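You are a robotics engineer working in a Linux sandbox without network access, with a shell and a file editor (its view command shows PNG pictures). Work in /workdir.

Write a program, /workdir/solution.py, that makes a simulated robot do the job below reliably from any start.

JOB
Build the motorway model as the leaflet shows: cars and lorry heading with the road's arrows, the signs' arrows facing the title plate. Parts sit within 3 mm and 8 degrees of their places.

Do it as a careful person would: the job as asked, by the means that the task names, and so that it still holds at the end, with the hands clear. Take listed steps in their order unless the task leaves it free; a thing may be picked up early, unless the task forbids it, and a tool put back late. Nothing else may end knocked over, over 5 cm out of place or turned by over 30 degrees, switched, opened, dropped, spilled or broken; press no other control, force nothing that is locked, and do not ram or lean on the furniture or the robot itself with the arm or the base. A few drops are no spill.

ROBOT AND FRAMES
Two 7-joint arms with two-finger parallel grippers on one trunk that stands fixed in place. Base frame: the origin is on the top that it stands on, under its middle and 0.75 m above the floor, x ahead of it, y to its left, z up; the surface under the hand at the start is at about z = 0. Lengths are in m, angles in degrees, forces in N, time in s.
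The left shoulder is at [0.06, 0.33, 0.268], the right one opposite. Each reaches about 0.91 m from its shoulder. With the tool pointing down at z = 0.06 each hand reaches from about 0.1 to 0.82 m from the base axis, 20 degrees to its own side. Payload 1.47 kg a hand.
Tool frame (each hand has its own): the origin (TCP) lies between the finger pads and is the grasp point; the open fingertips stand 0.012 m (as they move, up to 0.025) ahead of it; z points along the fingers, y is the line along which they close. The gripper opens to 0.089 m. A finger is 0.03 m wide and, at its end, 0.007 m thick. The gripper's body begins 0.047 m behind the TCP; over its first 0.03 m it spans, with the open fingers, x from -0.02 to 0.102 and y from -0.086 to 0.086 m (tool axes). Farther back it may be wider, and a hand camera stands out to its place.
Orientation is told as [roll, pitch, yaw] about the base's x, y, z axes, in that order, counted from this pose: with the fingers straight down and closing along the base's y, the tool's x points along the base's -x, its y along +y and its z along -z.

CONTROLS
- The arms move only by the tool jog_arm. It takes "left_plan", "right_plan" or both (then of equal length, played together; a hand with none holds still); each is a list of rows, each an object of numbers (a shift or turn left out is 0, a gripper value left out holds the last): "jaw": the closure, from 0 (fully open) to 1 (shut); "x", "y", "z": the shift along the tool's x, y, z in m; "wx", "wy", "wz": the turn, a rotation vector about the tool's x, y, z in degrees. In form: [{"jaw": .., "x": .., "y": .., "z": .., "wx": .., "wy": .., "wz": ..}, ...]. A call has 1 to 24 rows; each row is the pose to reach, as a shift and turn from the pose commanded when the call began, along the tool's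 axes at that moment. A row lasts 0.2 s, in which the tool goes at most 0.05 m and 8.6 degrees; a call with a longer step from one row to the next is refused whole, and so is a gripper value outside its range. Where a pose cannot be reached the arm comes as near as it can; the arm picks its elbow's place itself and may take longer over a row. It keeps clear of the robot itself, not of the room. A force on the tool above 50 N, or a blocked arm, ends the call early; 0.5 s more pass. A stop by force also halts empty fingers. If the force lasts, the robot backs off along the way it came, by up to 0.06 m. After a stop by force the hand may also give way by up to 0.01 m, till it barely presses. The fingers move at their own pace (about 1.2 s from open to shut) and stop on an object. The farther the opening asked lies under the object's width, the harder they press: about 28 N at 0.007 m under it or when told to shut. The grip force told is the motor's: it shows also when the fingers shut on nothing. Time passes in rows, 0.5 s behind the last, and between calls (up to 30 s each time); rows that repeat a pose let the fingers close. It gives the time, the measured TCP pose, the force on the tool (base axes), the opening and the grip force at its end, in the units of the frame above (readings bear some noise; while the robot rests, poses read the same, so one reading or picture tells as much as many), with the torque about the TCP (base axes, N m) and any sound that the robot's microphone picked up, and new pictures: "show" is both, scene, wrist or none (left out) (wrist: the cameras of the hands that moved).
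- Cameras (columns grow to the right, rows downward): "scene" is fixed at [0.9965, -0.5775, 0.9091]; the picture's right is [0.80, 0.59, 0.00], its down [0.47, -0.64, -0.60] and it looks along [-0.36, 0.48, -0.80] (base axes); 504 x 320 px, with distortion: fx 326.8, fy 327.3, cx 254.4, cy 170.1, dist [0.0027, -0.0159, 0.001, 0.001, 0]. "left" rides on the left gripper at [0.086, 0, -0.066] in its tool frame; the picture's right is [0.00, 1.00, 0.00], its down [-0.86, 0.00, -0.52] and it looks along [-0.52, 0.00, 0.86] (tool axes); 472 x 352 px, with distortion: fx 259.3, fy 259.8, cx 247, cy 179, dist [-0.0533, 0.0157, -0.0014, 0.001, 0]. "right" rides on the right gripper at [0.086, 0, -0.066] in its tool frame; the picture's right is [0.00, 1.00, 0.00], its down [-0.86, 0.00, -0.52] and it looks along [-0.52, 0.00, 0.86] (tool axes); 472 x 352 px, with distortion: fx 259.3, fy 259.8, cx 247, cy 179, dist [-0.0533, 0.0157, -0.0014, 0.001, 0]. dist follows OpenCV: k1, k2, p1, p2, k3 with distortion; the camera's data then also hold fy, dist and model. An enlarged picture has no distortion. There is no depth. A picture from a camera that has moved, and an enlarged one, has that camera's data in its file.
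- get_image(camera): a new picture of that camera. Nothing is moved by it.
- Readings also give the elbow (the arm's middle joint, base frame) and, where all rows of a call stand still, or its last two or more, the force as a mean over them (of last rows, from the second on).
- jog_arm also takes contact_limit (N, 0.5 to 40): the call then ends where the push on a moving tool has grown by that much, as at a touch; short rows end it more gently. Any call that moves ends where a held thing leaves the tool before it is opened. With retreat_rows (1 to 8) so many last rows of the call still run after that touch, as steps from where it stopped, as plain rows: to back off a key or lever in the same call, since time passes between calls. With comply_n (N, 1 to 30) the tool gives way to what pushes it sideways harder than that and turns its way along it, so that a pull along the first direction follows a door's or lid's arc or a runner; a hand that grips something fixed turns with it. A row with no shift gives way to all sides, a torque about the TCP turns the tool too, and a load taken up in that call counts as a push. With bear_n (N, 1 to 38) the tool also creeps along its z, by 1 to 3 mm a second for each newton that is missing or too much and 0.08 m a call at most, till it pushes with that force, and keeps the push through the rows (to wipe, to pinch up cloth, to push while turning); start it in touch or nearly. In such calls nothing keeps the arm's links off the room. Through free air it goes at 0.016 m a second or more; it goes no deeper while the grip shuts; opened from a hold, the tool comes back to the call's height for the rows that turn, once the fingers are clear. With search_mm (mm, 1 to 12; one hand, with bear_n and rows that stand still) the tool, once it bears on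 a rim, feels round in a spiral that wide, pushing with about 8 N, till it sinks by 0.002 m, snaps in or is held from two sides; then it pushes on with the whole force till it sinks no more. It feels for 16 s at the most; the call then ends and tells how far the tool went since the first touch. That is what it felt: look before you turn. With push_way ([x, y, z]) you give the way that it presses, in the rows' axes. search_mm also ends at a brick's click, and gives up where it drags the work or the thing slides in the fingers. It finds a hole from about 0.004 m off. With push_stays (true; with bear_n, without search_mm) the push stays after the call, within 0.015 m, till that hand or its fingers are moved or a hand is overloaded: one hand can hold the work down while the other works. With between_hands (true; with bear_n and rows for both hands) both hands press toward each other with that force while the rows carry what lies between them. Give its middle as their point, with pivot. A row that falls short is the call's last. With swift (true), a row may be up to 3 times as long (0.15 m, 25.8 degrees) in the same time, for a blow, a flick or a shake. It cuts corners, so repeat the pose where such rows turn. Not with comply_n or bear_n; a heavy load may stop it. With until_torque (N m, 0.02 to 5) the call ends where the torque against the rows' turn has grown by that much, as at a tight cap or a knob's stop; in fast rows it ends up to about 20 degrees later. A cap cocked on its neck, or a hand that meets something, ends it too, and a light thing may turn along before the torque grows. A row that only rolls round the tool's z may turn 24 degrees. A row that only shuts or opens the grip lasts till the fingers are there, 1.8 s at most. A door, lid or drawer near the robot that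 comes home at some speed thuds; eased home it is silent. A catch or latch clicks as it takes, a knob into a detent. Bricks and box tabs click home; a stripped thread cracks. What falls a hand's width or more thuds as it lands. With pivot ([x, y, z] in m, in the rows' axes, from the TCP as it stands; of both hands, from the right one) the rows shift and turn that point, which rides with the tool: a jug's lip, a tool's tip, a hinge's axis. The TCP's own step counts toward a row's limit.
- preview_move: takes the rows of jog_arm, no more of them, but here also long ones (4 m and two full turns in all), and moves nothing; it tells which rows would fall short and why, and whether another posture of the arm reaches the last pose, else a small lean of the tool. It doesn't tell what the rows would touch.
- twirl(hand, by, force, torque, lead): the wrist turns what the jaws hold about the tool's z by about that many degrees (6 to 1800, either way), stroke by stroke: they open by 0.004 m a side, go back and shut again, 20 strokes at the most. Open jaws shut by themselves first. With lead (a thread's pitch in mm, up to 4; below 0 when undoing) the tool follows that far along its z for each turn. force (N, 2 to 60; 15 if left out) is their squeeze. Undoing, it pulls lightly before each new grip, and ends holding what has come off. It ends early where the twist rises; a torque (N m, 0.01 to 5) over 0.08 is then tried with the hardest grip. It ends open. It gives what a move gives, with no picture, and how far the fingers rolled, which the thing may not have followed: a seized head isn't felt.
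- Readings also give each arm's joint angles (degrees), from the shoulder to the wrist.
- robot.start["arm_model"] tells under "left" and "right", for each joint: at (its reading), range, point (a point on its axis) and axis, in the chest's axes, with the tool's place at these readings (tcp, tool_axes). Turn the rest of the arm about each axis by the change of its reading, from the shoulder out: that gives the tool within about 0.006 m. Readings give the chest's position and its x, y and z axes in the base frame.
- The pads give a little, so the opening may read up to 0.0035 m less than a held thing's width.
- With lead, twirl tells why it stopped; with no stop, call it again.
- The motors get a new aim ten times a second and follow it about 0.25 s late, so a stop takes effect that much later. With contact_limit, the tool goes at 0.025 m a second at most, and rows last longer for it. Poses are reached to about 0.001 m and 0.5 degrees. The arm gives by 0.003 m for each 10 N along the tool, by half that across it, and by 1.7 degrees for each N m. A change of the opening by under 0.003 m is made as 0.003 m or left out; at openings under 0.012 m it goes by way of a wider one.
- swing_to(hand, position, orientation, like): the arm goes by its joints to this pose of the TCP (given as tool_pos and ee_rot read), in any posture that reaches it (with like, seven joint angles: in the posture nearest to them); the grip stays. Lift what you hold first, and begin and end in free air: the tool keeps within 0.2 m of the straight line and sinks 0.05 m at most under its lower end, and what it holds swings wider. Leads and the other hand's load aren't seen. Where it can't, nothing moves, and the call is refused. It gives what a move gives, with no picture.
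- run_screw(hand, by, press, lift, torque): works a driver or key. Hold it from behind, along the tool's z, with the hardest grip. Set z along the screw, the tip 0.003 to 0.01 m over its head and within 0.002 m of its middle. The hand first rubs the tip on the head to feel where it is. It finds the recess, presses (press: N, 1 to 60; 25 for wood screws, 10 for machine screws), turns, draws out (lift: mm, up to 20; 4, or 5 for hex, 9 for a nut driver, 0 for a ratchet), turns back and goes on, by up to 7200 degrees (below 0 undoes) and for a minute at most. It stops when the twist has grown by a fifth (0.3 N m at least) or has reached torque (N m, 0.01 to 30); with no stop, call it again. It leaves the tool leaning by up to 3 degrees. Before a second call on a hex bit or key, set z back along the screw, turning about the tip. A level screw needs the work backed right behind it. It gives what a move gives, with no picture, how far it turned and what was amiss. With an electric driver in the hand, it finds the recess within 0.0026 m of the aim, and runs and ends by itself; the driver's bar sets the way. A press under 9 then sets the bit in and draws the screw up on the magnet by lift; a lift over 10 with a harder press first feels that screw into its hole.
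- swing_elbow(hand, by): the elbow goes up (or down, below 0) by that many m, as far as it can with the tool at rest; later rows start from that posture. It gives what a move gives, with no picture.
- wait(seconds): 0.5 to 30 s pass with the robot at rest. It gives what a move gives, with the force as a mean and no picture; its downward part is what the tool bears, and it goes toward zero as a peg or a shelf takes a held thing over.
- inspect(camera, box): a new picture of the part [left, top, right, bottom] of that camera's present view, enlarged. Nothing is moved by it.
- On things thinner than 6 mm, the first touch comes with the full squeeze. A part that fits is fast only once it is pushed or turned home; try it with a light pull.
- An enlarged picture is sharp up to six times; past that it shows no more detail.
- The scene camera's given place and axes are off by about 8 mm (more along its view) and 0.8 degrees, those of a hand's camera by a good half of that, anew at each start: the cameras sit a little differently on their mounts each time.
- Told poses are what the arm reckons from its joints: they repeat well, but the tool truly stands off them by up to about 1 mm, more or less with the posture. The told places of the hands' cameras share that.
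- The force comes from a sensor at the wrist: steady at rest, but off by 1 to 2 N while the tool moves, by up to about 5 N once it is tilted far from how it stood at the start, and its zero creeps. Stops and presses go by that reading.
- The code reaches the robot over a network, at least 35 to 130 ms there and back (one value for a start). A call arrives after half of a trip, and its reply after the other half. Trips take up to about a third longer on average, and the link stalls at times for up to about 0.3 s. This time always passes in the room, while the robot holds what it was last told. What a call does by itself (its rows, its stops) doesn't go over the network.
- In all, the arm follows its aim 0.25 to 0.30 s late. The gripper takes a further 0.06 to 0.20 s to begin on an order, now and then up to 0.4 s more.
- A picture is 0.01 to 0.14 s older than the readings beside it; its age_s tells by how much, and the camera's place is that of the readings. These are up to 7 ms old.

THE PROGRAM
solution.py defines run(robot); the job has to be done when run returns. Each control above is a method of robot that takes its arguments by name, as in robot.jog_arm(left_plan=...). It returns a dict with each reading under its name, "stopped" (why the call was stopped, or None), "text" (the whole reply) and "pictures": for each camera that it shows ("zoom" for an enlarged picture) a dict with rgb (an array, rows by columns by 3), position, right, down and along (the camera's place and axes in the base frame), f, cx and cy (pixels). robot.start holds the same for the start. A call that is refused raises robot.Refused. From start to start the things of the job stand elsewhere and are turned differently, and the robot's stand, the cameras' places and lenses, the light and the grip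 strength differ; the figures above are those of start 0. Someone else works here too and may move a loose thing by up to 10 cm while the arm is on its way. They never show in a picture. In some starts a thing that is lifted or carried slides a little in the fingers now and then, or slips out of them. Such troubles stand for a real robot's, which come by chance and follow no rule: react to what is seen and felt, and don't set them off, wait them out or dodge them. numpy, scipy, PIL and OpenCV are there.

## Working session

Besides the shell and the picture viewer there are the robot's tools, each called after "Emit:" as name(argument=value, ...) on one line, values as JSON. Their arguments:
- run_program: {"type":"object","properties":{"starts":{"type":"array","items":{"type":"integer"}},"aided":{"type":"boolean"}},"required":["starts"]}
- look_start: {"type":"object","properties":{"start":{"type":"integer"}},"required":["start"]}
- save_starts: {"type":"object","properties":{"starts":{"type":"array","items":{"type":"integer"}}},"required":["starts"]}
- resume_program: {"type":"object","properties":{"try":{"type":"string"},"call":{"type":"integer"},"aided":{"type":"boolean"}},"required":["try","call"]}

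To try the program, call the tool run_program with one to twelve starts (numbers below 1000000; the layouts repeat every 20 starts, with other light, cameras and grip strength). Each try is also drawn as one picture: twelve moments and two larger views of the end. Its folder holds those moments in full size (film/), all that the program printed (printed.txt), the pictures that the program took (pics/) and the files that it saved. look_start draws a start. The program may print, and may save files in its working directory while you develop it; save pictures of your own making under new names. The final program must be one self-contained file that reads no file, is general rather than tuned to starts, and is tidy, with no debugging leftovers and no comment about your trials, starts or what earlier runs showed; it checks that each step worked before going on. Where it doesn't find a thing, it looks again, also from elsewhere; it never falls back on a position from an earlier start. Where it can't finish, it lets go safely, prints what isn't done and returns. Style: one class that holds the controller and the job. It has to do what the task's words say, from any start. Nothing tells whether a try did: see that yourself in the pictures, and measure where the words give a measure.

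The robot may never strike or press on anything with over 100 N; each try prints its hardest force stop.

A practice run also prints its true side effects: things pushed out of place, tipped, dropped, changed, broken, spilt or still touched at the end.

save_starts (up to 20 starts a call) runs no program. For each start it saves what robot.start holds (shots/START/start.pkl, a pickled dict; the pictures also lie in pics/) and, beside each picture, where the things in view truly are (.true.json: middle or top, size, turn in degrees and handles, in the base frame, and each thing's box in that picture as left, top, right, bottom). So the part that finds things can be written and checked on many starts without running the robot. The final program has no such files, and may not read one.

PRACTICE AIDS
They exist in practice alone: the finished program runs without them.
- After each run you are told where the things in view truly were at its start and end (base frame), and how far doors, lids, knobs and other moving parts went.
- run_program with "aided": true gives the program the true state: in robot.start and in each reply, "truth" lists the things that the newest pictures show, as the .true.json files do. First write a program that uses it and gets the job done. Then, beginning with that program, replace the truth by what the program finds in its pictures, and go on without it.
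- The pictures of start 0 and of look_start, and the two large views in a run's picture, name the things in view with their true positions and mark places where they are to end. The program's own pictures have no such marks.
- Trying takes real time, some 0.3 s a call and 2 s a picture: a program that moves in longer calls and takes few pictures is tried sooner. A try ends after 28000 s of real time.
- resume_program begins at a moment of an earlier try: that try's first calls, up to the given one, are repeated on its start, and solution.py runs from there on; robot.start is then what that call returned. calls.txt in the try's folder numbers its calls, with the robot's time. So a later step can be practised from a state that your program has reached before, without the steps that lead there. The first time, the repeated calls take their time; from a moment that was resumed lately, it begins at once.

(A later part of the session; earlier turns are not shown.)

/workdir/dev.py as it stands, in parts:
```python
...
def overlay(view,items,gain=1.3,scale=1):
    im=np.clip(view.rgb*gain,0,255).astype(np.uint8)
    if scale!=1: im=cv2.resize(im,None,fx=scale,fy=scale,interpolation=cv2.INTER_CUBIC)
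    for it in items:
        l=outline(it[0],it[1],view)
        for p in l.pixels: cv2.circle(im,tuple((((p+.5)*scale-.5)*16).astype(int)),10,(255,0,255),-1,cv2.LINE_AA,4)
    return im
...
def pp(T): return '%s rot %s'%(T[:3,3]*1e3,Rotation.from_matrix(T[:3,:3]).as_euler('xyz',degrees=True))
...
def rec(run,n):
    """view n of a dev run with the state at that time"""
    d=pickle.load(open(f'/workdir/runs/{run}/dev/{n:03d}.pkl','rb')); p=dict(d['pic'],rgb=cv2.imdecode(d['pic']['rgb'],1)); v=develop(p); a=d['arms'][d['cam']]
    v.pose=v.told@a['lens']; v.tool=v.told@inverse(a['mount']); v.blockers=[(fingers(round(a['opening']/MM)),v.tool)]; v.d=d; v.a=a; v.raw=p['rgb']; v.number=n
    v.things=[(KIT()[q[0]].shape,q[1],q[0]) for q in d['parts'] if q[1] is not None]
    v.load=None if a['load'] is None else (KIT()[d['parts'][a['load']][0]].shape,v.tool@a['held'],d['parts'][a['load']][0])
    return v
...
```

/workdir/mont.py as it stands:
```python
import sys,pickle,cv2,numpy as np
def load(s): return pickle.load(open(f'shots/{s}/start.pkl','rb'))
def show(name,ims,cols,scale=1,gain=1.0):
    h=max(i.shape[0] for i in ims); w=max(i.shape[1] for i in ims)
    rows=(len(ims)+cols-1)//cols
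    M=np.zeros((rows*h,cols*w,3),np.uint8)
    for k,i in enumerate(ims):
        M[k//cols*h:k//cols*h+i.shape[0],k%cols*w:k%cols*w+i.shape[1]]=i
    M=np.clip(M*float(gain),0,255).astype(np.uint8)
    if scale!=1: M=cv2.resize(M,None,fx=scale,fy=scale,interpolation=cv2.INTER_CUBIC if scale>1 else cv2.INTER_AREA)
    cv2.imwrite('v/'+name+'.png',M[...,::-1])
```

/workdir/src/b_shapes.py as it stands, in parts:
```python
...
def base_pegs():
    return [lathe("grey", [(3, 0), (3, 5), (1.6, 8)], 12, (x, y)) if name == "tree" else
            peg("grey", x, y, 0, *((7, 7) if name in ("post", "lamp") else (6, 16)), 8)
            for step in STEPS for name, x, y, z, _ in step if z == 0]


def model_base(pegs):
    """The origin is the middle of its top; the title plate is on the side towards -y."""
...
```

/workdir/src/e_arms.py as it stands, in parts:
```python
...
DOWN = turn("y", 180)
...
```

View /workdir/runs/009_start23/film.png

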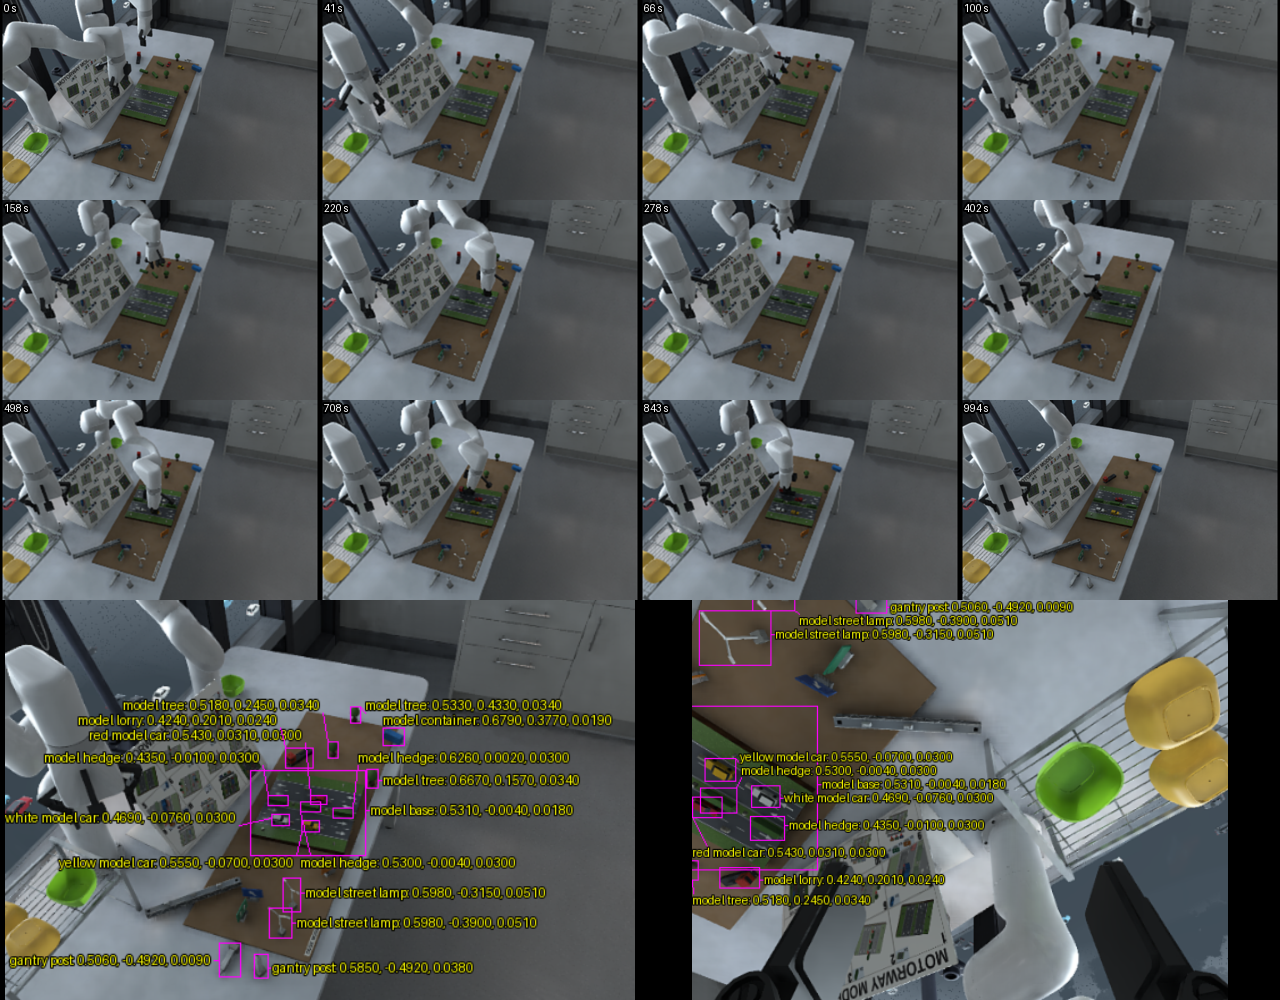

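```bash
cd /workdir; sed 's/stop: stopped.*changed by as much.*/stop: touch/; s/stop: stopped in row . (.* hand): //' runs/009_start23/printed.txt | cut -c1-150 | head -260
```

```text
 leaf 0.48 (304.7 -62.5 2.0 | 60.0 0.0 79.8) mat (533.8 13.3 6.0 | 0.0 0.0 -0.2)
 cal left sup 0.87 (500.7 5.0 22.0 | -0.0 -0.0 90.0) (0.0 -0.4 1.5 | 0.4 -0.0 -0.0)
 cal left sup 0.84 (502.2 0.6 22.0 | 0.0 -0.0 89.9) (-4.3 1.3 2.0 | 0.5 -0.0 0.1)
 cal left sup 0.86 (502.0 0.6 22.0 | -0.0 -0.0 89.9) (-4.2 1.2 1.8 | 0.5 -0.0 0.1)
 cal left sup 0.85 (502.0 0.4 22.0 | 0.0 -0.0 89.9) (-4.6 1.1 1.9 | 0.5 0.0 0.0)
 cal right sup 0.88 (502.0 0.4 22.0 | 0.0 -0.0 89.9) (-0.8 0.3 -0.0 | -0.2 -0.1 0.2)
 cal right sup 0.88 (502.1 0.6 22.0 | -0.0 -0.0 89.9) (-0.2 -0.2 -0.1 | -0.2 -0.1 0.2)
 cal right sup 0.89 (502.2 0.5 22.0 | -0.0 -0.0 90.0) (-0.5 -0.2 -0.1 | -0.3 -0.1 0.2)
 cal right sup 0.86 (502.3 0.6 22.1 | -0.0 -0.0 90.0) (-0.5 -0.0 -0.0 | -0.3 -0.1 0.2)
 mat 0.46 (522.8 2.5 6.0 | 0.0 0.0 -0.0) leaf (301.7 -62.4 2.0 | 60.0 -0.0 79.5)
-- call 33 real 186
 mat 0.51 (522.7 0.3 6.0 | 0.0 0.0 0.1) leaf (301.7 -62.4 2.0 | 60.0 -0.0 79.5)
 find 21 views 53s: hedge 440,357,64/0, hedge 365,252,81/0, hedge 444,241,49/0, white car 603,454,87/0, yellow car 579,360,-97/0, red car 494,367,173/
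  ways 0.78/up1/m0.00 0.79/up0/m0.00 0.79/up0/m0.00 0.79/up-1/m-1.00 [19, 17, 16, 21]
 recheck p22 0.84 (-0.5 0.1 -0.5 | -0.0 0.0 -0.3)
  ways 0.81/up1/m0.00 0.81/up0/m-1.00 0.81/up0/m0.00 0.81/up-1/m-1.00 [22, 19, 17, 16]
 recheck p23 0.83 (0.3 -0.1 -0.0 | -0.0 0.0 0.8)
  ways 0.81/up1/m0.00 0.81/up0/m-1.00 0.80/up0/m-1.00 0.80/up-1/m-1.00 [23, 22, 19, 17]
 ident hedge 2 looks (439.9 357.5 6.0 | 0.0 -0.0 64.6)
  ways 0.75/up1/m0.00 0.75/up0/m0.00 0.75/up0/m-1.00 0.75/up-1/m-1.00 [23, 21, 19, 17]
 recheck p24 0.86 (-0.4 -0.3 -0.2 | -0.0 0.1 -0.4)
  ways 0.77/up1/m0.00 0.76/up0/m-1.00 0.77/up0/m-1.00 0.77/up-1/m-1.00 [24, 23, 21, 19]
 ident hedge 1 looks (365.2 252.6 6.0 | 0.1 0.1 81.8)
  ways 0.77/up1/m0.00 0.76/up0/m-1.00 0.77/up0/m-1.00 0.76/up-1/m-1.00 [24, 23, 21, 19]
 ident hedge 0 looks (444.3 241.5 6.1 | 0.1 -0.0 49.0)
t150 p25 plan hedge left cost 1.0 w16 tilt 0>0  0.3s
 recheck p25 0.85 (-0.9 0.2 -0.0 | -0.0 -0.0 0.1)
 load w16.0 firm 0.61 slid 0.64 (0.2 0.2 0.2 | -0.1 0.1 -0.2)
 base sup 0.84 (-0.9 -0.1 0.4 | -0.0 -0.0 -0.0)
  #95 jog_arm {'contact_limit': 5} z 57.6 F [-0.5, 0.2, 0.5] stop: touch
 lowered 6.1 [-0.1  0.1]
  #96 jog_arm {'bear_n': 9.0} z 51.3 F [-2.6, 1.4, 8.2] stop: None
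 let go [ 0.3 -0.5 -0.2]
 base sup 0.85 (-0.2 -0.6 0.3 | -0.0 -0.0 0.1)
 sits hedge True home 0.66 (-0.4 -0.2 -0.0 | -0.0 -0.1 -0.2) other 0.70 (-8.2 -0.6 8.0 | 0.5 88.1 -0.0)
-- call 100 real 522
t177 p28 plan hedge left cost 1.0 w16 tilt 0>0  0.1s
 recheck p28 0.85 (-0.7 0.2 -0.0 | -0.0 0.0 -0.1)
 load w16.0 firm 0.61 slid 0.63 (0.2 0.1 0.3 | 0.7 0.1 0.0)
 base sup 0.85 (0.1 0.2 0.4 | -0.1 -0.0 0.0)
  #116 jog_arm {'contact_limit': 5} z 57.3 F [-0.2, 0.4, -0.3] stop: touch
 lowered 5.9 [-0.3  0.1]
  #117 jog_arm {'bear_n': 9.0} z 51.1 F [-3.6, 3.0, 8.2] stop: None
 let go [ 0.1 -0.1 -0.3]
 base sup 0.87 (-0.4 -0.2 0.3 | -0.1 -0.1 0.0)
 sits hedge True home 0.67 (-0.3 0.0 0.2 | 0.0 -0.0 -0.2) other 0.68 (-0.3 -0.4 17.0 | 0.2 179.1 0.0)
-- call 121 real 583
t205 p31 plan hedge left cost 1.1 w16 tilt 0>0  0.0s
 recheck p31 0.86 (-0.9 0.4 0.1 | 0.1 -0.2 -0.3)
 load w16.0 firm 0.64 slid 0.64 (0.4 0.4 0.4 | 0.3 0.1 -0.3)
 base sup 0.86 (0.1 -0.1 0.3 | -0.1 -0.1 0.1)
  #137 jog_arm {'contact_limit': 5} z 57.6 F [-0.6, 0.3, -0.1] stop: touch
 lowered 6.2 [-0.3  0.3]
  #138 jog_arm {'bear_n': 9.0} z 51.0 F [0.1, 0.1, 1.5] stop: None
 let go [ 0.4 -0.3 -0.4]
 base sup 0.89 (-0.6 -0.9 0.2 | -0.0 -0.1 -0.2)
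 sits hedge True home 0.69 (-0.1 0.1 0.1 | 0.0 0.0 0.1) other 0.69 (7.7 -0.0 8.2 | 0.4 -88.6 -0.3)
-- call 142 real 662
  ways 0.40/up1/m0.00 0.26/up1/m0.00 0.35/up-1/m0.00 0.37/up-1/m0.00 [22, 19, 17, 16]
 find 1 views 1s: white car -
 recheck p34 0.33 -
Setback: the white car is not to be seen where it was
-- call 146 real 674
 find 2 views 1s: white car -
 find 4 views 3s: white car -
  refused swing_to it found no way there; nothing moved
Setback: the right arm did not get there: it found no way there; nothing moved
 find 14 views 10s: white car 618,452,-102/14
  ways 0.37/up1/m0.00 0.17/up1/m0.00 0.25/up-1/m0.00 0.27/up-1/m0.00 [42, 45]
 ident white car 0 looks (619.6 451.8 6.6 | 0.1 -0.2 -102.0)
t314 p55 plan white car left cost 2.3 w18 tilt 0>0  0.2s
 find 1 views 1s: white car 620,451,-101/0
 recheck p55 0.41 (0.1 0.8 -0.7 | -0.2 0.4 0.8)
 load w16.0 firm 0.09 slid 0.40 (-0.5 -5.2 -2.3 | -17.8 -0.0 0.2)
 base sup 0.87 (-0.1 -0.4 0.4 | -0.0 -0.1 -0.1)
 load w16.0 firm 0.34 slid 0.46 (-0.0 0.3 0.1 | -0.6 -0.1 -0.1)
 base sup 0.87 (-0.4 0.4 0.5 | 0.0 -0.1 0.1)
  #231 jog_arm {'contact_limit': 5} z 66.7 F [0.1, 0.2, 0.7] stop: touch
 lowered 14.4 [1.4 0.1]
  #232 jog_arm {'bear_n': 9.0} z 66.8 F [-2.2, 2.4, 8.8] stop: None
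 load w16.0 firm 0.26 slid 0.47 (-0.0 -2.7 -1.6 | -7.7 0.1 0.1)
 base sup 0.87 (0.0 -0.0 0.3 | 0.0 -0.1 -0.0)
 load w16.0 firm 0.51 slid 0.51 (0.1 0.1 -0.0 | -0.0 0.1 0.1)
 base sup 0.85 (-0.0 -0.1 0.4 | 0.0 -0.1 0.0)
  #242 jog_arm {'contact_limit': 5} z 69.5 F [-0.4, 0.1, 0.3] stop: touch
 lowered 16.2 [0.5 0. ]
  #243 jog_arm {'bear_n': 9.0, 'search_mm': 3} z 68.9 F [-4.4, -0.9, 10.5] stop: None
 load w16.0 firm 0.33 slid 0.54 (-0.0 -4.5 -1.1 | -15.4 0.0 -0.1)
 base sup 0.60 (-2.3 0.2 0.4 | -0.0 -0.1 1.0)
 load w16.0 firm 0.37 slid 0.45 (0.1 0.2 0.1 | -0.2 0.0 0.0)
 base sup 0.55 (-1.0 0.9 0.6 | -0.0 -0.1 0.3)
  #253 jog_arm {'contact_limit': 5} z 65.2 F [-0.5, 0.2, 1.9] stop: touch
 lowered 12.4 [0.4 1.3]
  #254 jog_arm {'bear_n': 9.0, 'search_mm': 5} z 59.5 F [0.1, -0.4, 0.9] it sank and bears again, or is held from two sides; the commanded pose is now
Setback: the white car does not go onto its peg
-- call 255 real 1203
t400 p62 plan white car left cost 13.2 w18 tilt -1>41 STAGE (402.5 180.1 6.0 | 0.0 0.0 0.0) 0.1s
 load w18.0 firm 0.22 slid 0.35 (0.3 -2.7 -5.3 | -15.1 0.1 -0.1)
 load w18.0 firm 0.33 slid 0.37 (0.2 0.1 -0.1 | 0.2 0.1 0.0)
  #267 jog_arm {'contact_limit': 5} z 41.6 F [-0.2, 0.2, 1.4] stop: touch
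 lowered 3.1 [0.6 0.8]
 let go [0.6 0.8 3.1]
 find 1 views 1s: white car 401,169,178/174
 recheck p64 0.37 (-0.4 -9.0 12.5 | 1.8 179.6 -8.5)
Setback: the white car does not lie as it did
-- call 271 real 1255
  ways 0.75/up-1/m0.00 0.75/up-1/m0.00 0.32/up1/m0.00 0.65/up1/m0.00 [64]
 find 1 views 1s: white car 402,172,178/0
 recheck p65 0.30 (-0.5 3.7 15.1 | 174.6 -0.0 0.0)
Setback: the white car does not lie as it did
-- call 275 real 1274
  ways 0.66/up1/m0.00 0.31/up1/m0.00 0.31/up-1/m0.00 0.32/up-1/m0.00 [65]
 ident white car 0 looks (402.6 172.9 6.0 | -0.1 0.0 178.7)
t422 p66 plan white car left cost 1.3 w18 tilt 0>0  0.0s
 recheck p66 0.66 (0.4 0.6 -0.0 | 0.1 -0.1 -0.3)
 load w18.0 firm 0.65 slid 0.66 (0.3 0.1 0.2 | 0.5 0.1 -0.0)
 base sup 0.43 (2.4 2.2 0.4 | -0.1 -0.1 2.0)
  #290 jog_arm {'contact_limit': 5} z 57.6 F [-0.6, 0.1, 0.9] stop: touch
 lowered 7.9 [ 1.  -0.1]
  #291 jog_arm {'bear_n': 9.0} z 57.4 F [-1.5, 1.4, 8.8] stop: None
 load w18.0 firm 0.65 slid 0.72 (0.0 -0.1 0.1 | -0.0 0.0 -0.1)
 base sup 0.47 (-0.2 0.2 0.3 | -0.0 -0.1 0.1)
 load w18.0 firm 0.68 slid 0.68 (0.0 -0.0 0.0 | 0.1 0.0 -0.1)
 base sup 0.47 (-0.0 -0.1 0.4 | -0.0 -0.1 -0.0)
  #301 jog_arm {'contact_limit': 5} z 57.7 F [-0.4, 0.0, 1.1] stop: touch
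 lowered 8.1 [ 0.4 -0.2]
  #302 jog_arm {'bear_n': 9.0, 'search_mm': 3} z 49.8 F [-0.2, -0.3, 0.6] it sank and bears again, or is held from two sides; the commanded pose is no
 let go [-3.8 -0.9  0.2]
 base sup 0.47 (-0.3 -0.0 0.7 | -0.1 -0.1 -0.0)
 sits white car False home 0.43 (0.5 -0.2 -0.1 | 0.0 0.1 0.1) other 0.66 (0.7 -3.3 -0.1 | 0.4 -0.4 0.4)
 base sup 0.46 (0.0 -0.0 0.3 | 0.0 -0.1 0.0)
 sits white car True home 0.40 (0.5 -0.1 0.0 | 0.0 0.1 0.4) other 0.61 (0.8 -0.3 2.1 | 1.4 -0.5 0.8)
-- call 311 real 1430
  ways 0.54/up1/m0.00 0.24/up1/m0.00 0.35/up-1/m0.00 0.33/up-1/m0.00 [34, 55, 44, 35]
 ident yellow car 0 looks (579.6 359.9 6.1 | -0.1 -0.0 -97.2)
t475 p72 plan yellow car left cost 1.0 w18 tilt 0>0  0.3s
 recheck p72 0.77 (0.1 0.1 -0.1 | 0.1 0.0 0.2)
 load w18.0 firm 0.41 slid 0.41 (-0.3 0.4 -0.1 | -0.2 -0.1 0.0)
 base sup 0.48 (-0.0 -0.1 0.5 | 0.0 -0.1 -0.0)
  #327 jog_arm {'contact_limit': 5} z 58.1 F [-0.2, -0.1, 0.7] stop: touch
 lowered 8.0 [ 0.7 -0.8]
  #328 jog_arm {'bear_n': 9.0} z 58.0 F [-2.0, 1.3, 8.5] stop: None
 load w18.0 firm 0.43 slid 0.44 (-0.0 0.1 0.1 | 0.0 -0.0 -0.0)
 base sup 0.45 (-0.1 0.7 0.3 | 0.0 -0.1 -0.0)
 load w18.0 firm 0.43 slid 0.43 (-0.0 0.0 0.1 | 0.1 -0.0 0.0)
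 base sup 0.48 (-0.1 -0.2 0.4 | 0.0 -0.1 0.0)
  #338 jog_arm {'contact_limit': 5} z 57.9 F [-0.4, 0.2, 0.5] stop: touch
 lowered 8.0 [ 0.6 -0.4]
  #339 jog_arm {'bear_n': 9.0, 'search_mm': 3} z 50.2 F [-0.2, 0.1, 0.7] it sank and bears again, or is held from two sides; the commanded pose is now
 let go [-3.6 -4.6  0.3]
 base sup 0.48 (0.0 0.6 0.4 | 0.0 -0.1 0.0)
 sits yellow car False home 0.02 (-0.2 0.2 -0.1 | -0.0 -0.0 0.9) other 0.52 (4.4 0.8 5.9 | 2.9 1.6 1.3)
 base sup 0.60 (-0.1 0.4 0.6 | -0.0 -0.1 0.0)
 sits yellow car False home 0.08 (0.7 0.1 -0.4 | 0.0 0.1 0.6) other 0.17 (0.0 -2.1 -1.8 | 0.3 -0.2 -0.0)
The yellow car does not sit in its place.
 find 1 views 0s: yellow car 550,-73,-86/0
 recheck p77 0.38 (5.3 -3.2 -0.0 | 0.0 -0.0 0.2)
-- call 347 real 1577
  ways 0.38/up1/m0.00 0.22/up1/m0.00 0.09/up-1/m0.00 0.16/up-1/m0.00 [77]
 ident yellow car 0 looks (550.2 -73.2 22.0 | 0.0 -0.0 -86.5)
t523 p78 plan yellow car left cost 3.2 w44 tilt 0>0  0.1s
 recheck p78 0.62 (0.1 -0.4 0.1 | -0.0 0.0 -0.3)
 load w43.9 firm 0.16 slid 0.58 (0.1 0.3 -4.8 | -0.0 -0.2 -0.1)
 base sup 0.58 (-0.3 0.3 0.7 | -0.0 -0.0 -0.0)
 load w43.9 firm 0.62 slid 0.61 (-0.1 0.1 -0.0 | 0.0 0.2 -0.1)
 base sup 0.55 (-0.0 -0.3 0.7 | -0.0 -0.0 0.0)
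  #364 jog_arm {'contact_limit': 5} z 60.6 F [-0.7, 0.2, 0.4] stop: touch
 lowered 7.0 [-0.5 -1.1]
  #365 jog_arm {'bear_n': 9.0} z 53.4 F [-3.6, 2.4, 9.2] stop: None
 let go [ 0.6 -0.7 -0.2]
 base sup 0.46 (-1.0 0.2 0.8 | -0.0 -0.1 0.2)
 sits yellow car True home 0.64 (0.2 0.2 -0.0 | -0.1 -0.0 0.2) other 0.65 (0.3 0.1 0.1 | -1.1 -0.0 0.7)
-- call 369 real 1639
  ways 0.50/up1/m0.00 0.25/up1/m0.00 0.27/up-1/m0.00 0.27/up-1/m0.00 [72, 55, 44, 63]
 ident red car 0 looks (495.1 367.0 6.3 | -0.1 0.1 174.5)
t547 p82 plan red car left cost 1.0 w18 tilt 0>0  0.3s
 recheck p82 0.72 (0.3 0.1 -0.3 | 0.1 -0.1 -0.7)
 load w18.0 firm 0.70 slid 0.70 (-0.3 -0.2 0.1 | -0.1 -0.2 -0.2)
 base sup 0.51 (0.2 0.1 0.3 | 0.0 0.0 -0.1)
 lowered 0.1 [ 0.2 -0.1]
 let go [ 0.2 -0.1  0.1]
 base sup 0.57 (-0.9 0.3 0.6 | 0.0 0.0 -0.1)
 sits red car True home 0.76 (0.1 -0.5 0.4 | 0.1 0.0 0.1) other 0.77 (0.0 0.4 1.9 | 0.5 0.3 -0.0)
-- call 390 real 1695
 ident lorry 0 looks (281.3 369.4 0.3 | -0.3 -0.1 16.1)
t573 p85 plan lorry left cost 5.9 w24 tilt 14>15  0.8s
 recheck p85 0.77 (-0.4 -0.1 -0.1 | 0.4 0.1 -0.1)
 load w23.9 firm 0.65 slid 0.64 (0.2 0.5 0.4 | -0.0 -0.0 -0.0)
 base sup 0.52 (-0.4 0.6 0.0 | -0.0 0.0 0.0)
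  #407 jog_arm {'contact_limit': 5} z 61.4 F [-0.6, -0.1, 1.0] stop: touch
 lowered 8.7 [ 0.7 -0.1]
  #408 jog_arm {'bear_n': 9.0} z 61.3 F [-2.1, 1.2, 9.3] stop: None
 load w23.9 firm 0.59 slid 0.59 (0.0 0.1 -0.1 | 0.0 -0.1 -0.1)
 base sup 0.52 (-0.1 0.5 0.1 | -0.0 0.0 0.0)
 load w23.9 firm 0.61 slid 0.61 (-0.0 0.1 -0.0 | 0.0 -0.0 0.0)
 base sup 0.52 (0.1 0.3 0.3 | -0.0 0.0 -0.0)
  #418 jog_arm {'contact_limit': 5} z 61.2 F [-0.6, 0.3, 0.5] stop: touch
 lowered 8.1 [ 0.4 -0.2]
  #419 jog_arm {'bear_n': 9.0, 'search_mm': 3} z 61.1 F [0.5, -0.7, 5.8] stop: None
 load w23.9 firm 0.56 slid 0.56 (0.0 -0.0 -0.0 | -0.0 -0.0 0.1)
 base sup 0.54 (-0.4 1.1 0.2 | -0.0 0.0 0.0)
 load w23.9 firm 0.60 slid 0.62 (0.0 0.0 -0.0 | 0.0 -0.0 -0.1)
 base sup 0.52 (0.5 -0.0 -0.0 | -0.0 0.0 0.0)
  #429 jog_arm {'contact_limit': 5} z 61.2 F [-0.4, 0.4, 0.4] stop: touch
 lowered 8.4 [ 0.7 -0.2]
  #430 jog_arm {'bear_n': 9.0, 'search_mm': 5} z 61.1 F [-2.6, 0.9, 7.5] stop: None
Setback: the lorry does not go onto its peg
-- call 431 real 1969
t649 p91 plan lorry left cost 4.4 w24 tilt -1>14  0.0s
 load w23.9 firm 0.58 slid 0.60 (-0.0 -0.1 0.0 | -0.0 -0.1 0.1)
 base sup 0.53 (-0.3 0.7 0.3 | -0.0 0.0 0.0)
 load w23.9 firm 0.58 slid 0.58 (0.0 -0.0 -0.0 | -0.0 0.0 -0.1)
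 base sup 0.52 (-0.1 -0.3 0.2 | -0.0 0.0 -0.0)
  #440 jog_arm {'contact_limit': 5} z 61.3 F [-0.2, 0.4, 0.5] stop: touch
 lowered 8.3 [-0.1 -0.6]
  #441 jog_arm {'bear_n': 9.0} z 61.2 F [-1.5, 1.1, 7.5] stop: None
 load w23.9 firm 0.59 slid 0.59 (-0.0 0.0 -0.0 | -0.0 -0.1 0.0)
 base sup 0.52 (0.1 -0.4 0.1 | -0.0 0.0 0.1)
 load w23.9 firm 0.60 slid 0.60 (0.1 -0.1 0.1 | -0.0 0.1 -0.1)
 base sup 0.52 (-0.1 0.1 0.2 | -0.0 0.0 -0.1)
  #451 jog_arm {'contact_limit': 5} z 61.1 F [-0.4, 0.3, 0.4] stop: touch
 lowered 8.1 [ 1.  -0.2]
  #452 jog_arm {'bear_n': 9.0, 'search_mm': 3} z 61.1 F [1.4, 0.0, 5.3] stop: None
 load w23.9 firm 0.57 slid 0.59 (-0.0 0.0 0.0 | 0.0 -0.0 0.0)
 base sup 0.54 (0.1 -0.0 0.1 | -0.0 0.0 0.0)
 load w23.9 firm 0.58 slid 0.58 (-0.1 0.1 -0.1 | -0.0 -0.1 0.1)
 base sup 0.53 (-0.0 -0.3 0.1 | -0.0 0.0 -0.0)
  #462 jog_arm {'contact_limit': 5} z 61.0 F [-0.5, 0.2, 0.6] stop: touch
 lowered 8.1 [ 0.6 -0.4]
  #463 jog_arm {'bear_n': 9.0, 'search_mm': 5} z 60.8 F [-1.4, -2.0, 7.7] stop: None
Setback: the lorry does not go onto its peg
-- call 464 real 2225
t708 p97 plan lorry left cost 5.0 w24 tilt -1>15 STAGE (422.5 200.2 6.0 | 0.0 0.0 30.0) 0.0s
 load w23.9 firm 0.63 slid 0.62 (0.0 -0.1 -0.1 | 0.2 0.1 -0.0)
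  #472 jog_arm {'contact_limit': 5} z 37.5 F [0.0, 0.4, 0.6] stop: touch
 lowered 0.5 [ 0.7 -0.2]
 let go [ 0.7 -0.2  0.5]
 recheck p98 0.69 (-0.1 -0.4 -0.6 | -0.3 -0.1 -0.0)
-- call 476 real 2273
t721 p99 plan lorry left cost 1.2 w24 tilt 0>0  0.1s
 recheck p99 0.67 (-0.1 -0.6 0.1 | -0.1 -0.1 0.2)
 load w23.9 firm 0.66 slid 0.66 (-0.2 0.9 0.8 | -0.1 0.0 0.1)
 base sup 0.46 (-0.0 0.1 0.5 | -0.0 0.0 -0.0)
  #492 jog_arm {'contact_limit': 5} z 59.1 F [-0.2, 0.2, 0.2] stop: touch
 lowered 8.7 [ 1.  -0.4]
  #493 jog_arm {'bear_n': 9.0} z 58.4 F [-1.9, 1.0, 8.3] stop: None
 load w23.9 firm 0.67 slid 0.67 (-0.0 0.2 0.1 | 0.1 0.0 -0.0)
 base sup 0.49 (-0.2 0.2 0.3 | -0.0 0.0 -0.0)
 load w23.9 firm 0.68 slid 0.68 (-0.0 -0.0 -0.0 | -0.0 -0.0 -0.1)
 base sup 0.48 (0.3 0.1 0.3 | 0.0 0.0 -0.0)
  #503 jog_arm {'contact_limit': 5} z 59.0 F [-0.5, 0.2, 0.9] stop: touch
 lowered 8.9 [-0.4 -0.2]
  #504 jog_arm {'bear_n': 9.0, 'search_mm': 3} z 58.5 F [1.7, 1.7, 7.4] stop: None
 load w23.9 firm 0.67 slid 0.67 (-0.0 0.1 0.0 | -0.1 0.1 0.0)
 base sup 0.49 (-0.1 0.2 0.1 | -0.0 0.0 0.0)
 load w23.9 firm 0.67 slid 0.67 (0.2 0.0 0.1 | 0.0 -0.1 0.1)
 base sup 0.47 (0.1 -0.1 0.2 | -0.0 0.0 0.0)
  #514 jog_arm {'contact_limit': 5} z 59.0 F [-0.3, 0.5, 0.3] stop: touch
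 lowered 9.2 [ 1.  -0.2]
  #515 jog_arm {'bear_n': 9.0, 'search_mm': 5} z 58.7 F [-3.7, 2.9, 9.7] stop: None
```

```bash
cd /workdir; awk '$1>=118 && $1<=142' runs/009_start20/dev_calls.txt | sed 's/STOP stopped.*//' | cut -c1-330; grep -A1 "^127 \|^138 " runs/009_start20/dev_calls.txt | grep TEXT; grep -h "lowered\|let go\|sits" runs/007*/printed.txt | head -50
```

```text
118 extra g
119 t198.2 r583+5.1 jog_arm left {'rows': 5, 'last': {'x': 0.0001, 'y': -0.0002, 'z': -0.1041, 'wx': 0.0046, 'wy': -0.1157, 'wz': -0.1103}} -> [0.3845, 0.2326, 0.1394] [0.0, -0.2, -86.3] F [0.0, 0.2, -0.3] M [-0.03, 0.0, -0.01] w 0.016 27.7 q [16.3, -18.1, 0.3, 151.1, 0.4, 47.0, 110.0]  
120 t201.1 r588+5.0 swing_to left {'hand': 'left', 'position': [0.406, 0.0, 0.139], 'orientation': [0.018, -0.009, 179.974], 'like': [43.604, 7.895, 0.0, 122.848, 0.027, 49.248, 43.551]} -> [0.4059, 0.0009, 0.1388] [-0.1, 0.0, -179.8] F [0.1, 0.0, -0.1] M [0.0, 0.01, 0.0] w 0.016 27.7 q [41.9, 7.8, 1.7, 123.0, -0.4, 49.2, 44.0] 
121 t202.5 r593+2.6 jog_arm left {'rows': 4, 'last': {'x': 0.0001, 'y': 0.0003, 'z': 0.0677, 'wx': -0.0412, 'wy': -0.003, 'wz': 0.079}} -> [0.4065, 0.0003, 0.0718] [0.0, 0.0, -179.8] F [0.4, 0.2, 0.1] M [-0.04, 0.06, 0.0] w 0.016 27.9 q [41.7, 15.2, 1.9, 126.1, -0.9, 38.8, 44.4]  
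122 t203.6 r596+2.5 wait left {'seconds': 0.5} -> [0.4062, 0.0005, 0.0719] [-0.1, 0.0, -179.8] F [0.4, 0.1, -0.2] M [-0.02, 0.05, -0.01] w 0.016 28.0 q [41.7, 15.1, 1.9, 126.1, -0.9, 38.8, 44.4]  
123 r598+11.7 get_image left picture 37
124 extra s
125 t204.9 r619+2.3 jog_arm left {'rows': 1, 'last': {'x': 0.0011, 'y': 0.0009, 'z': 0.0089, 'wx': -0.0936, 'wy': -0.1655, 'wz': 0.1935}} -> [0.4075, -0.0005, 0.063] [-0.1, 0.0, 179.7] F [0.3, 0.3, 0.5] M [-0.04, 0.04, 0.0] w 0.016 27.7 q [41.6, 16.5, 2.0, 126.0, -1.0, 37.6, 44.0]  
126 t206.7 r621+3.8 jog_arm left {'contact_limit': 5, 'rows': 9, 'last': {'x': -0.0, 'y': 0.0001, 'z': 0.0131, 'wx': -0.072, 'wy': -0.0598, 'wz': -0.0559}} -> [0.408, -0.0003, 0.0592] [0.3, -0.3, 179.7] F [0.3, 0.0, 0.3] M [0.03, 0.04, 0.01] w 0.016 27.7 q [41.2, 17.0, 2.2, 126.0, -0.3, 37.1, 43.3] 
127 t208.9 r625+7.5 jog_arm left {'bear_n': 9.0, 'push_way': [0.005, -0.005, 1.0], 'rows': 8, 'last': {}} -> [0.4085, -0.0012, 0.0592] [0.4, -0.3, 179.7] F [-2.1, 2.3, 9.7] M [0.05, 0.13, 0.0] w 0.016 28.6 q [41.1, 17.2, 2.2, 125.8, -0.3, 37.0, 43.2]  
128 t209.7 r632+1.5 jog_arm left {'rows': 1, 'last': {'x': -0.0013, 'y': -0.0004, 'z': -0.0124, 'wx': 0.2939, 'wy': 0.1298, 'wz': -0.1591}} -> [0.4056, -0.0001, 0.0662] [0.0, 0.1, 179.7] F [0.2, 0.3, -0.1] M [-0.05, 0.02, -0.01] w 0.016 27.8 q [41.6, 15.8, 2.1, 126.4, -1.0, 37.8, 44.0]  
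129 t210.8 r634+1.3 wait left {'seconds': 0.5} -> [0.4058, -0.0001, 0.0662] [0.0, 0.0, 179.7] F [0.5, 0.2, -0.4] M [-0.02, 0.07, -0.01] w 0.016 27.7 q [41.6, 15.8, 2.1, 126.3, -1.0, 37.8, 44.0]  
130 r635+1.0 get_image left picture 38
131 extra s
132 t212.2 r637+1.8 jog_arm left {'rows': 1, 'last': {'x': 0.0016, 'y': 0.0008, 'z': -0.0053, 'wx': -0.1348, 'wy': -0.324, 'wz': -0.1364}} -> [0.4078, -0.0003, 0.0717] [0.3, -0.4, -179.8] F [0.1, 0.0, -0.1] M [0.0, 0.01, -0.02] w 0.016 27.8 q [41.1, 15.4, 2.2, 125.7, -0.2, 38.9, 43.6]  
133 t213.3 r639+1.7 wait left {'seconds': 0.5} -> [0.4077, -0.0004, 0.0716] [0.3, -0.4, -179.8] F [0.1, -0.1, -0.4] M [0.02, 0.01, -0.01] w 0.016 27.5 q [41.2, 15.4, 2.2, 125.7, -0.2, 38.9, 43.6]  
134 r641+1.4 get_image left picture 39
135 extra s
136 t214.6 r643+1.8 jog_arm left {'rows': 1, 'last': {'x': 0.0001, 'y': 0.0002, 'z': 0.0093, 'wx': 0.0841, 'wy': -0.0812, 'wz': 0.1352}} -> [0.4087, -0.001, 0.0629] [0.0, -0.7, 179.7] F [0.2, 0.1, 0.0] M [-0.03, 0.02, -0.01] w 0.016 27.5 q [41.1, 16.9, 2.3, 125.2, -0.3, 38.4, 43.2]  
137 t216.5 r645+3.7 jog_arm left {'contact_limit': 5, 'rows': 9, 'last': {'x': -0.0003, 'y': -0.0001, 'z': 0.0132, 'wx': -0.0387, 'wy': 0.1168, 'wz': -0.0447}} -> [0.4074, -0.0014, 0.0592] [0.1, -0.5, 179.7] F [0.4, 0.1, 0.6] M [-0.03, 0.03, 0.0] w 0.016 28.0 q [41.2, 17.2, 2.3, 125.7, -0.5, 37.5, 43.5] 
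138 t221.8 r649+13.3 jog_arm left {'bear_n': 9.0, 'push_way': [0.009, -0.002, 1.0], 'search_mm': 3, 'rows': 8, 'last': {}} -> [0.4052, 0.0031, 0.0513] [0.0, -0.2, 179.8] F [0.2, 0.8, 0.7] M [-0.07, 0.06, -0.01] w 0.016 27.6 q [41.2, 17.5, 2.2, 127.0, -1.0, 35.7, 43.9] 
139 t223.0 r662+2.4 jog_arm left {'rows': 1, 'last': {'jaw': 0.6966}} -> [0.4052, 0.0031, 0.0513] [0.0, -0.2, 179.8] F [0.1, 0.1, 0.1] M [-0.01, 0.01, -0.01] w 0.0272 0.0 q [41.2, 17.5, 2.2, 127.0, -1.0, 35.7, 43.9]  
140 t224.0 r664+1.4 jog_arm left {'rows': 2, 'last': {'x': 0.0, 'y': 0.0, 'z': -0.0641, 'wx': -0.0, 'wy': 0.0, 'wz': 0.0}} -> [0.4056, 0.0029, 0.1152] [0.0, -0.1, 179.8] F [-0.1, 0.3, 0.0] M [-0.04, -0.02, -0.01] w 0.0272 0.1 q [40.8, 9.9, 2.6, 124.7, -0.5, 45.5, 43.6]  
141 t225.1 r666+0.9 wait left {'seconds': 0.5} -> [0.4056, 0.0029, 0.1151] [0.0, -0.2, 179.8] F [0.4, 0.3, 0.0] M [-0.05, 0.05, -0.01] w 0.0272 0.1 q [40.8, 9.9, 2.6, 124.7, -0.5, 45.5, 43.6]  
142 r667+1.4 inspect left picture 40
     TEXT the left tool went since the first touch: [-0.0025, 0.005, -0.008] | stopped in row 8 (left hand): it sank and bears again, or is held from two sides; the commanded pose is now the measured one
Setback: the post sits 2.2 mm and 0 degrees off
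Setback: the post sits 3.9 mm and 1 degrees off
Setback: the post sits 4.4 mm and 1 degrees off
Setback: the post sits 4.0 mm and 0 degrees off
Setback: the post sits 4.5 mm and 0 degrees off
Setback: the post sits 3.8 mm and 0 degrees off
Setback: the post sits 4.7 mm and 0 degrees off
Setback: the beam sits 2.6 mm and 3 degrees off
Setback: the hedge sits 2.8 mm and 3 degrees off
Setback: the hedge sits 4.7 mm and 1 degrees off
Setback: the white car sits 3.2 mm and 1 degrees off
Setback: the white car sits 2.4 mm and 2 degrees off
Setback: the white car sits 5.7 mm and 0 degrees off
Setback: the white car sits 3.1 mm and 1 degrees off
Setback: the white car sits 4.6 mm and 0 degrees off
```

```bash
cd /workdir; cat > t1.py <<'E'
from dev import *
for n in (36,37,38,39,40,42,43,44,45):
    v=rec('009_start20',n); print(n,'tool',pp(v.tool@DOWN),'reading',pp(v.a['pose']@DOWN))
ims=[]
for n in (37,39):
    v=rec('009_start20',n); S,P,_=v.load; w=rec('009_start20',n+1); 
    B=model_base(base_pegs())
    held=w.a['held']; ims.append(overlay(v,[(S,v.tool@held),(B,w.d['base'])],1.5,2))
show('a',ims,2)
E
python3 t1.py
```

```text
36 tool [385.212 232.789  99.073] rot [  0.126  -0.225 -86.353] reading [384.1 232.2  99. ] rot [  0.1  -0.2 -86.3]
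37 tool [407.532  -0.492  71.897] rot [   0.041    0.092 -179.835] reading [406.2   0.5  71.9] rot [  -0.1   -0.  -179.8]
38 tool [406.948  -1.04   66.07 ] rot [  0.12    0.111 179.669] reading [405.8  -0.1  66.2] rot [  0.   -0.  179.7]
39 tool [409.091  -1.434  71.283] rot [   0.416   -0.295 -179.826] reading [407.7  -0.4  71.6] rot [   0.3   -0.4 -179.8]
40 tool [406.787   1.965 114.813] rot [  0.052  -0.119 179.785] reading [405.6   2.9 115.1] rot [  0.   -0.2 179.8]
42 tool [509.536   0.155  71.485] rot [  0.023   0.1   179.413] reading [508.3   1.6  71.6] rot [ -0.1  -0.  179.4]
43 tool [508.162  -0.372  65.723] rot [  0.037   0.814 179.414] reading [507.2   1.   65.5] rot [ -0.1   0.8 179.4]
44 tool [509.887  -0.502  71.708] rot [  0.403   0.491 179.895] reading [508.9   0.9  72. ] rot [  0.3   0.4 179.9]
45 tool [508.81    3.049 115.282] rot [  0.187  -0.097 179.292] reading [507.5   4.5 115.5] rot [  0.1  -0.2 179.3]
```

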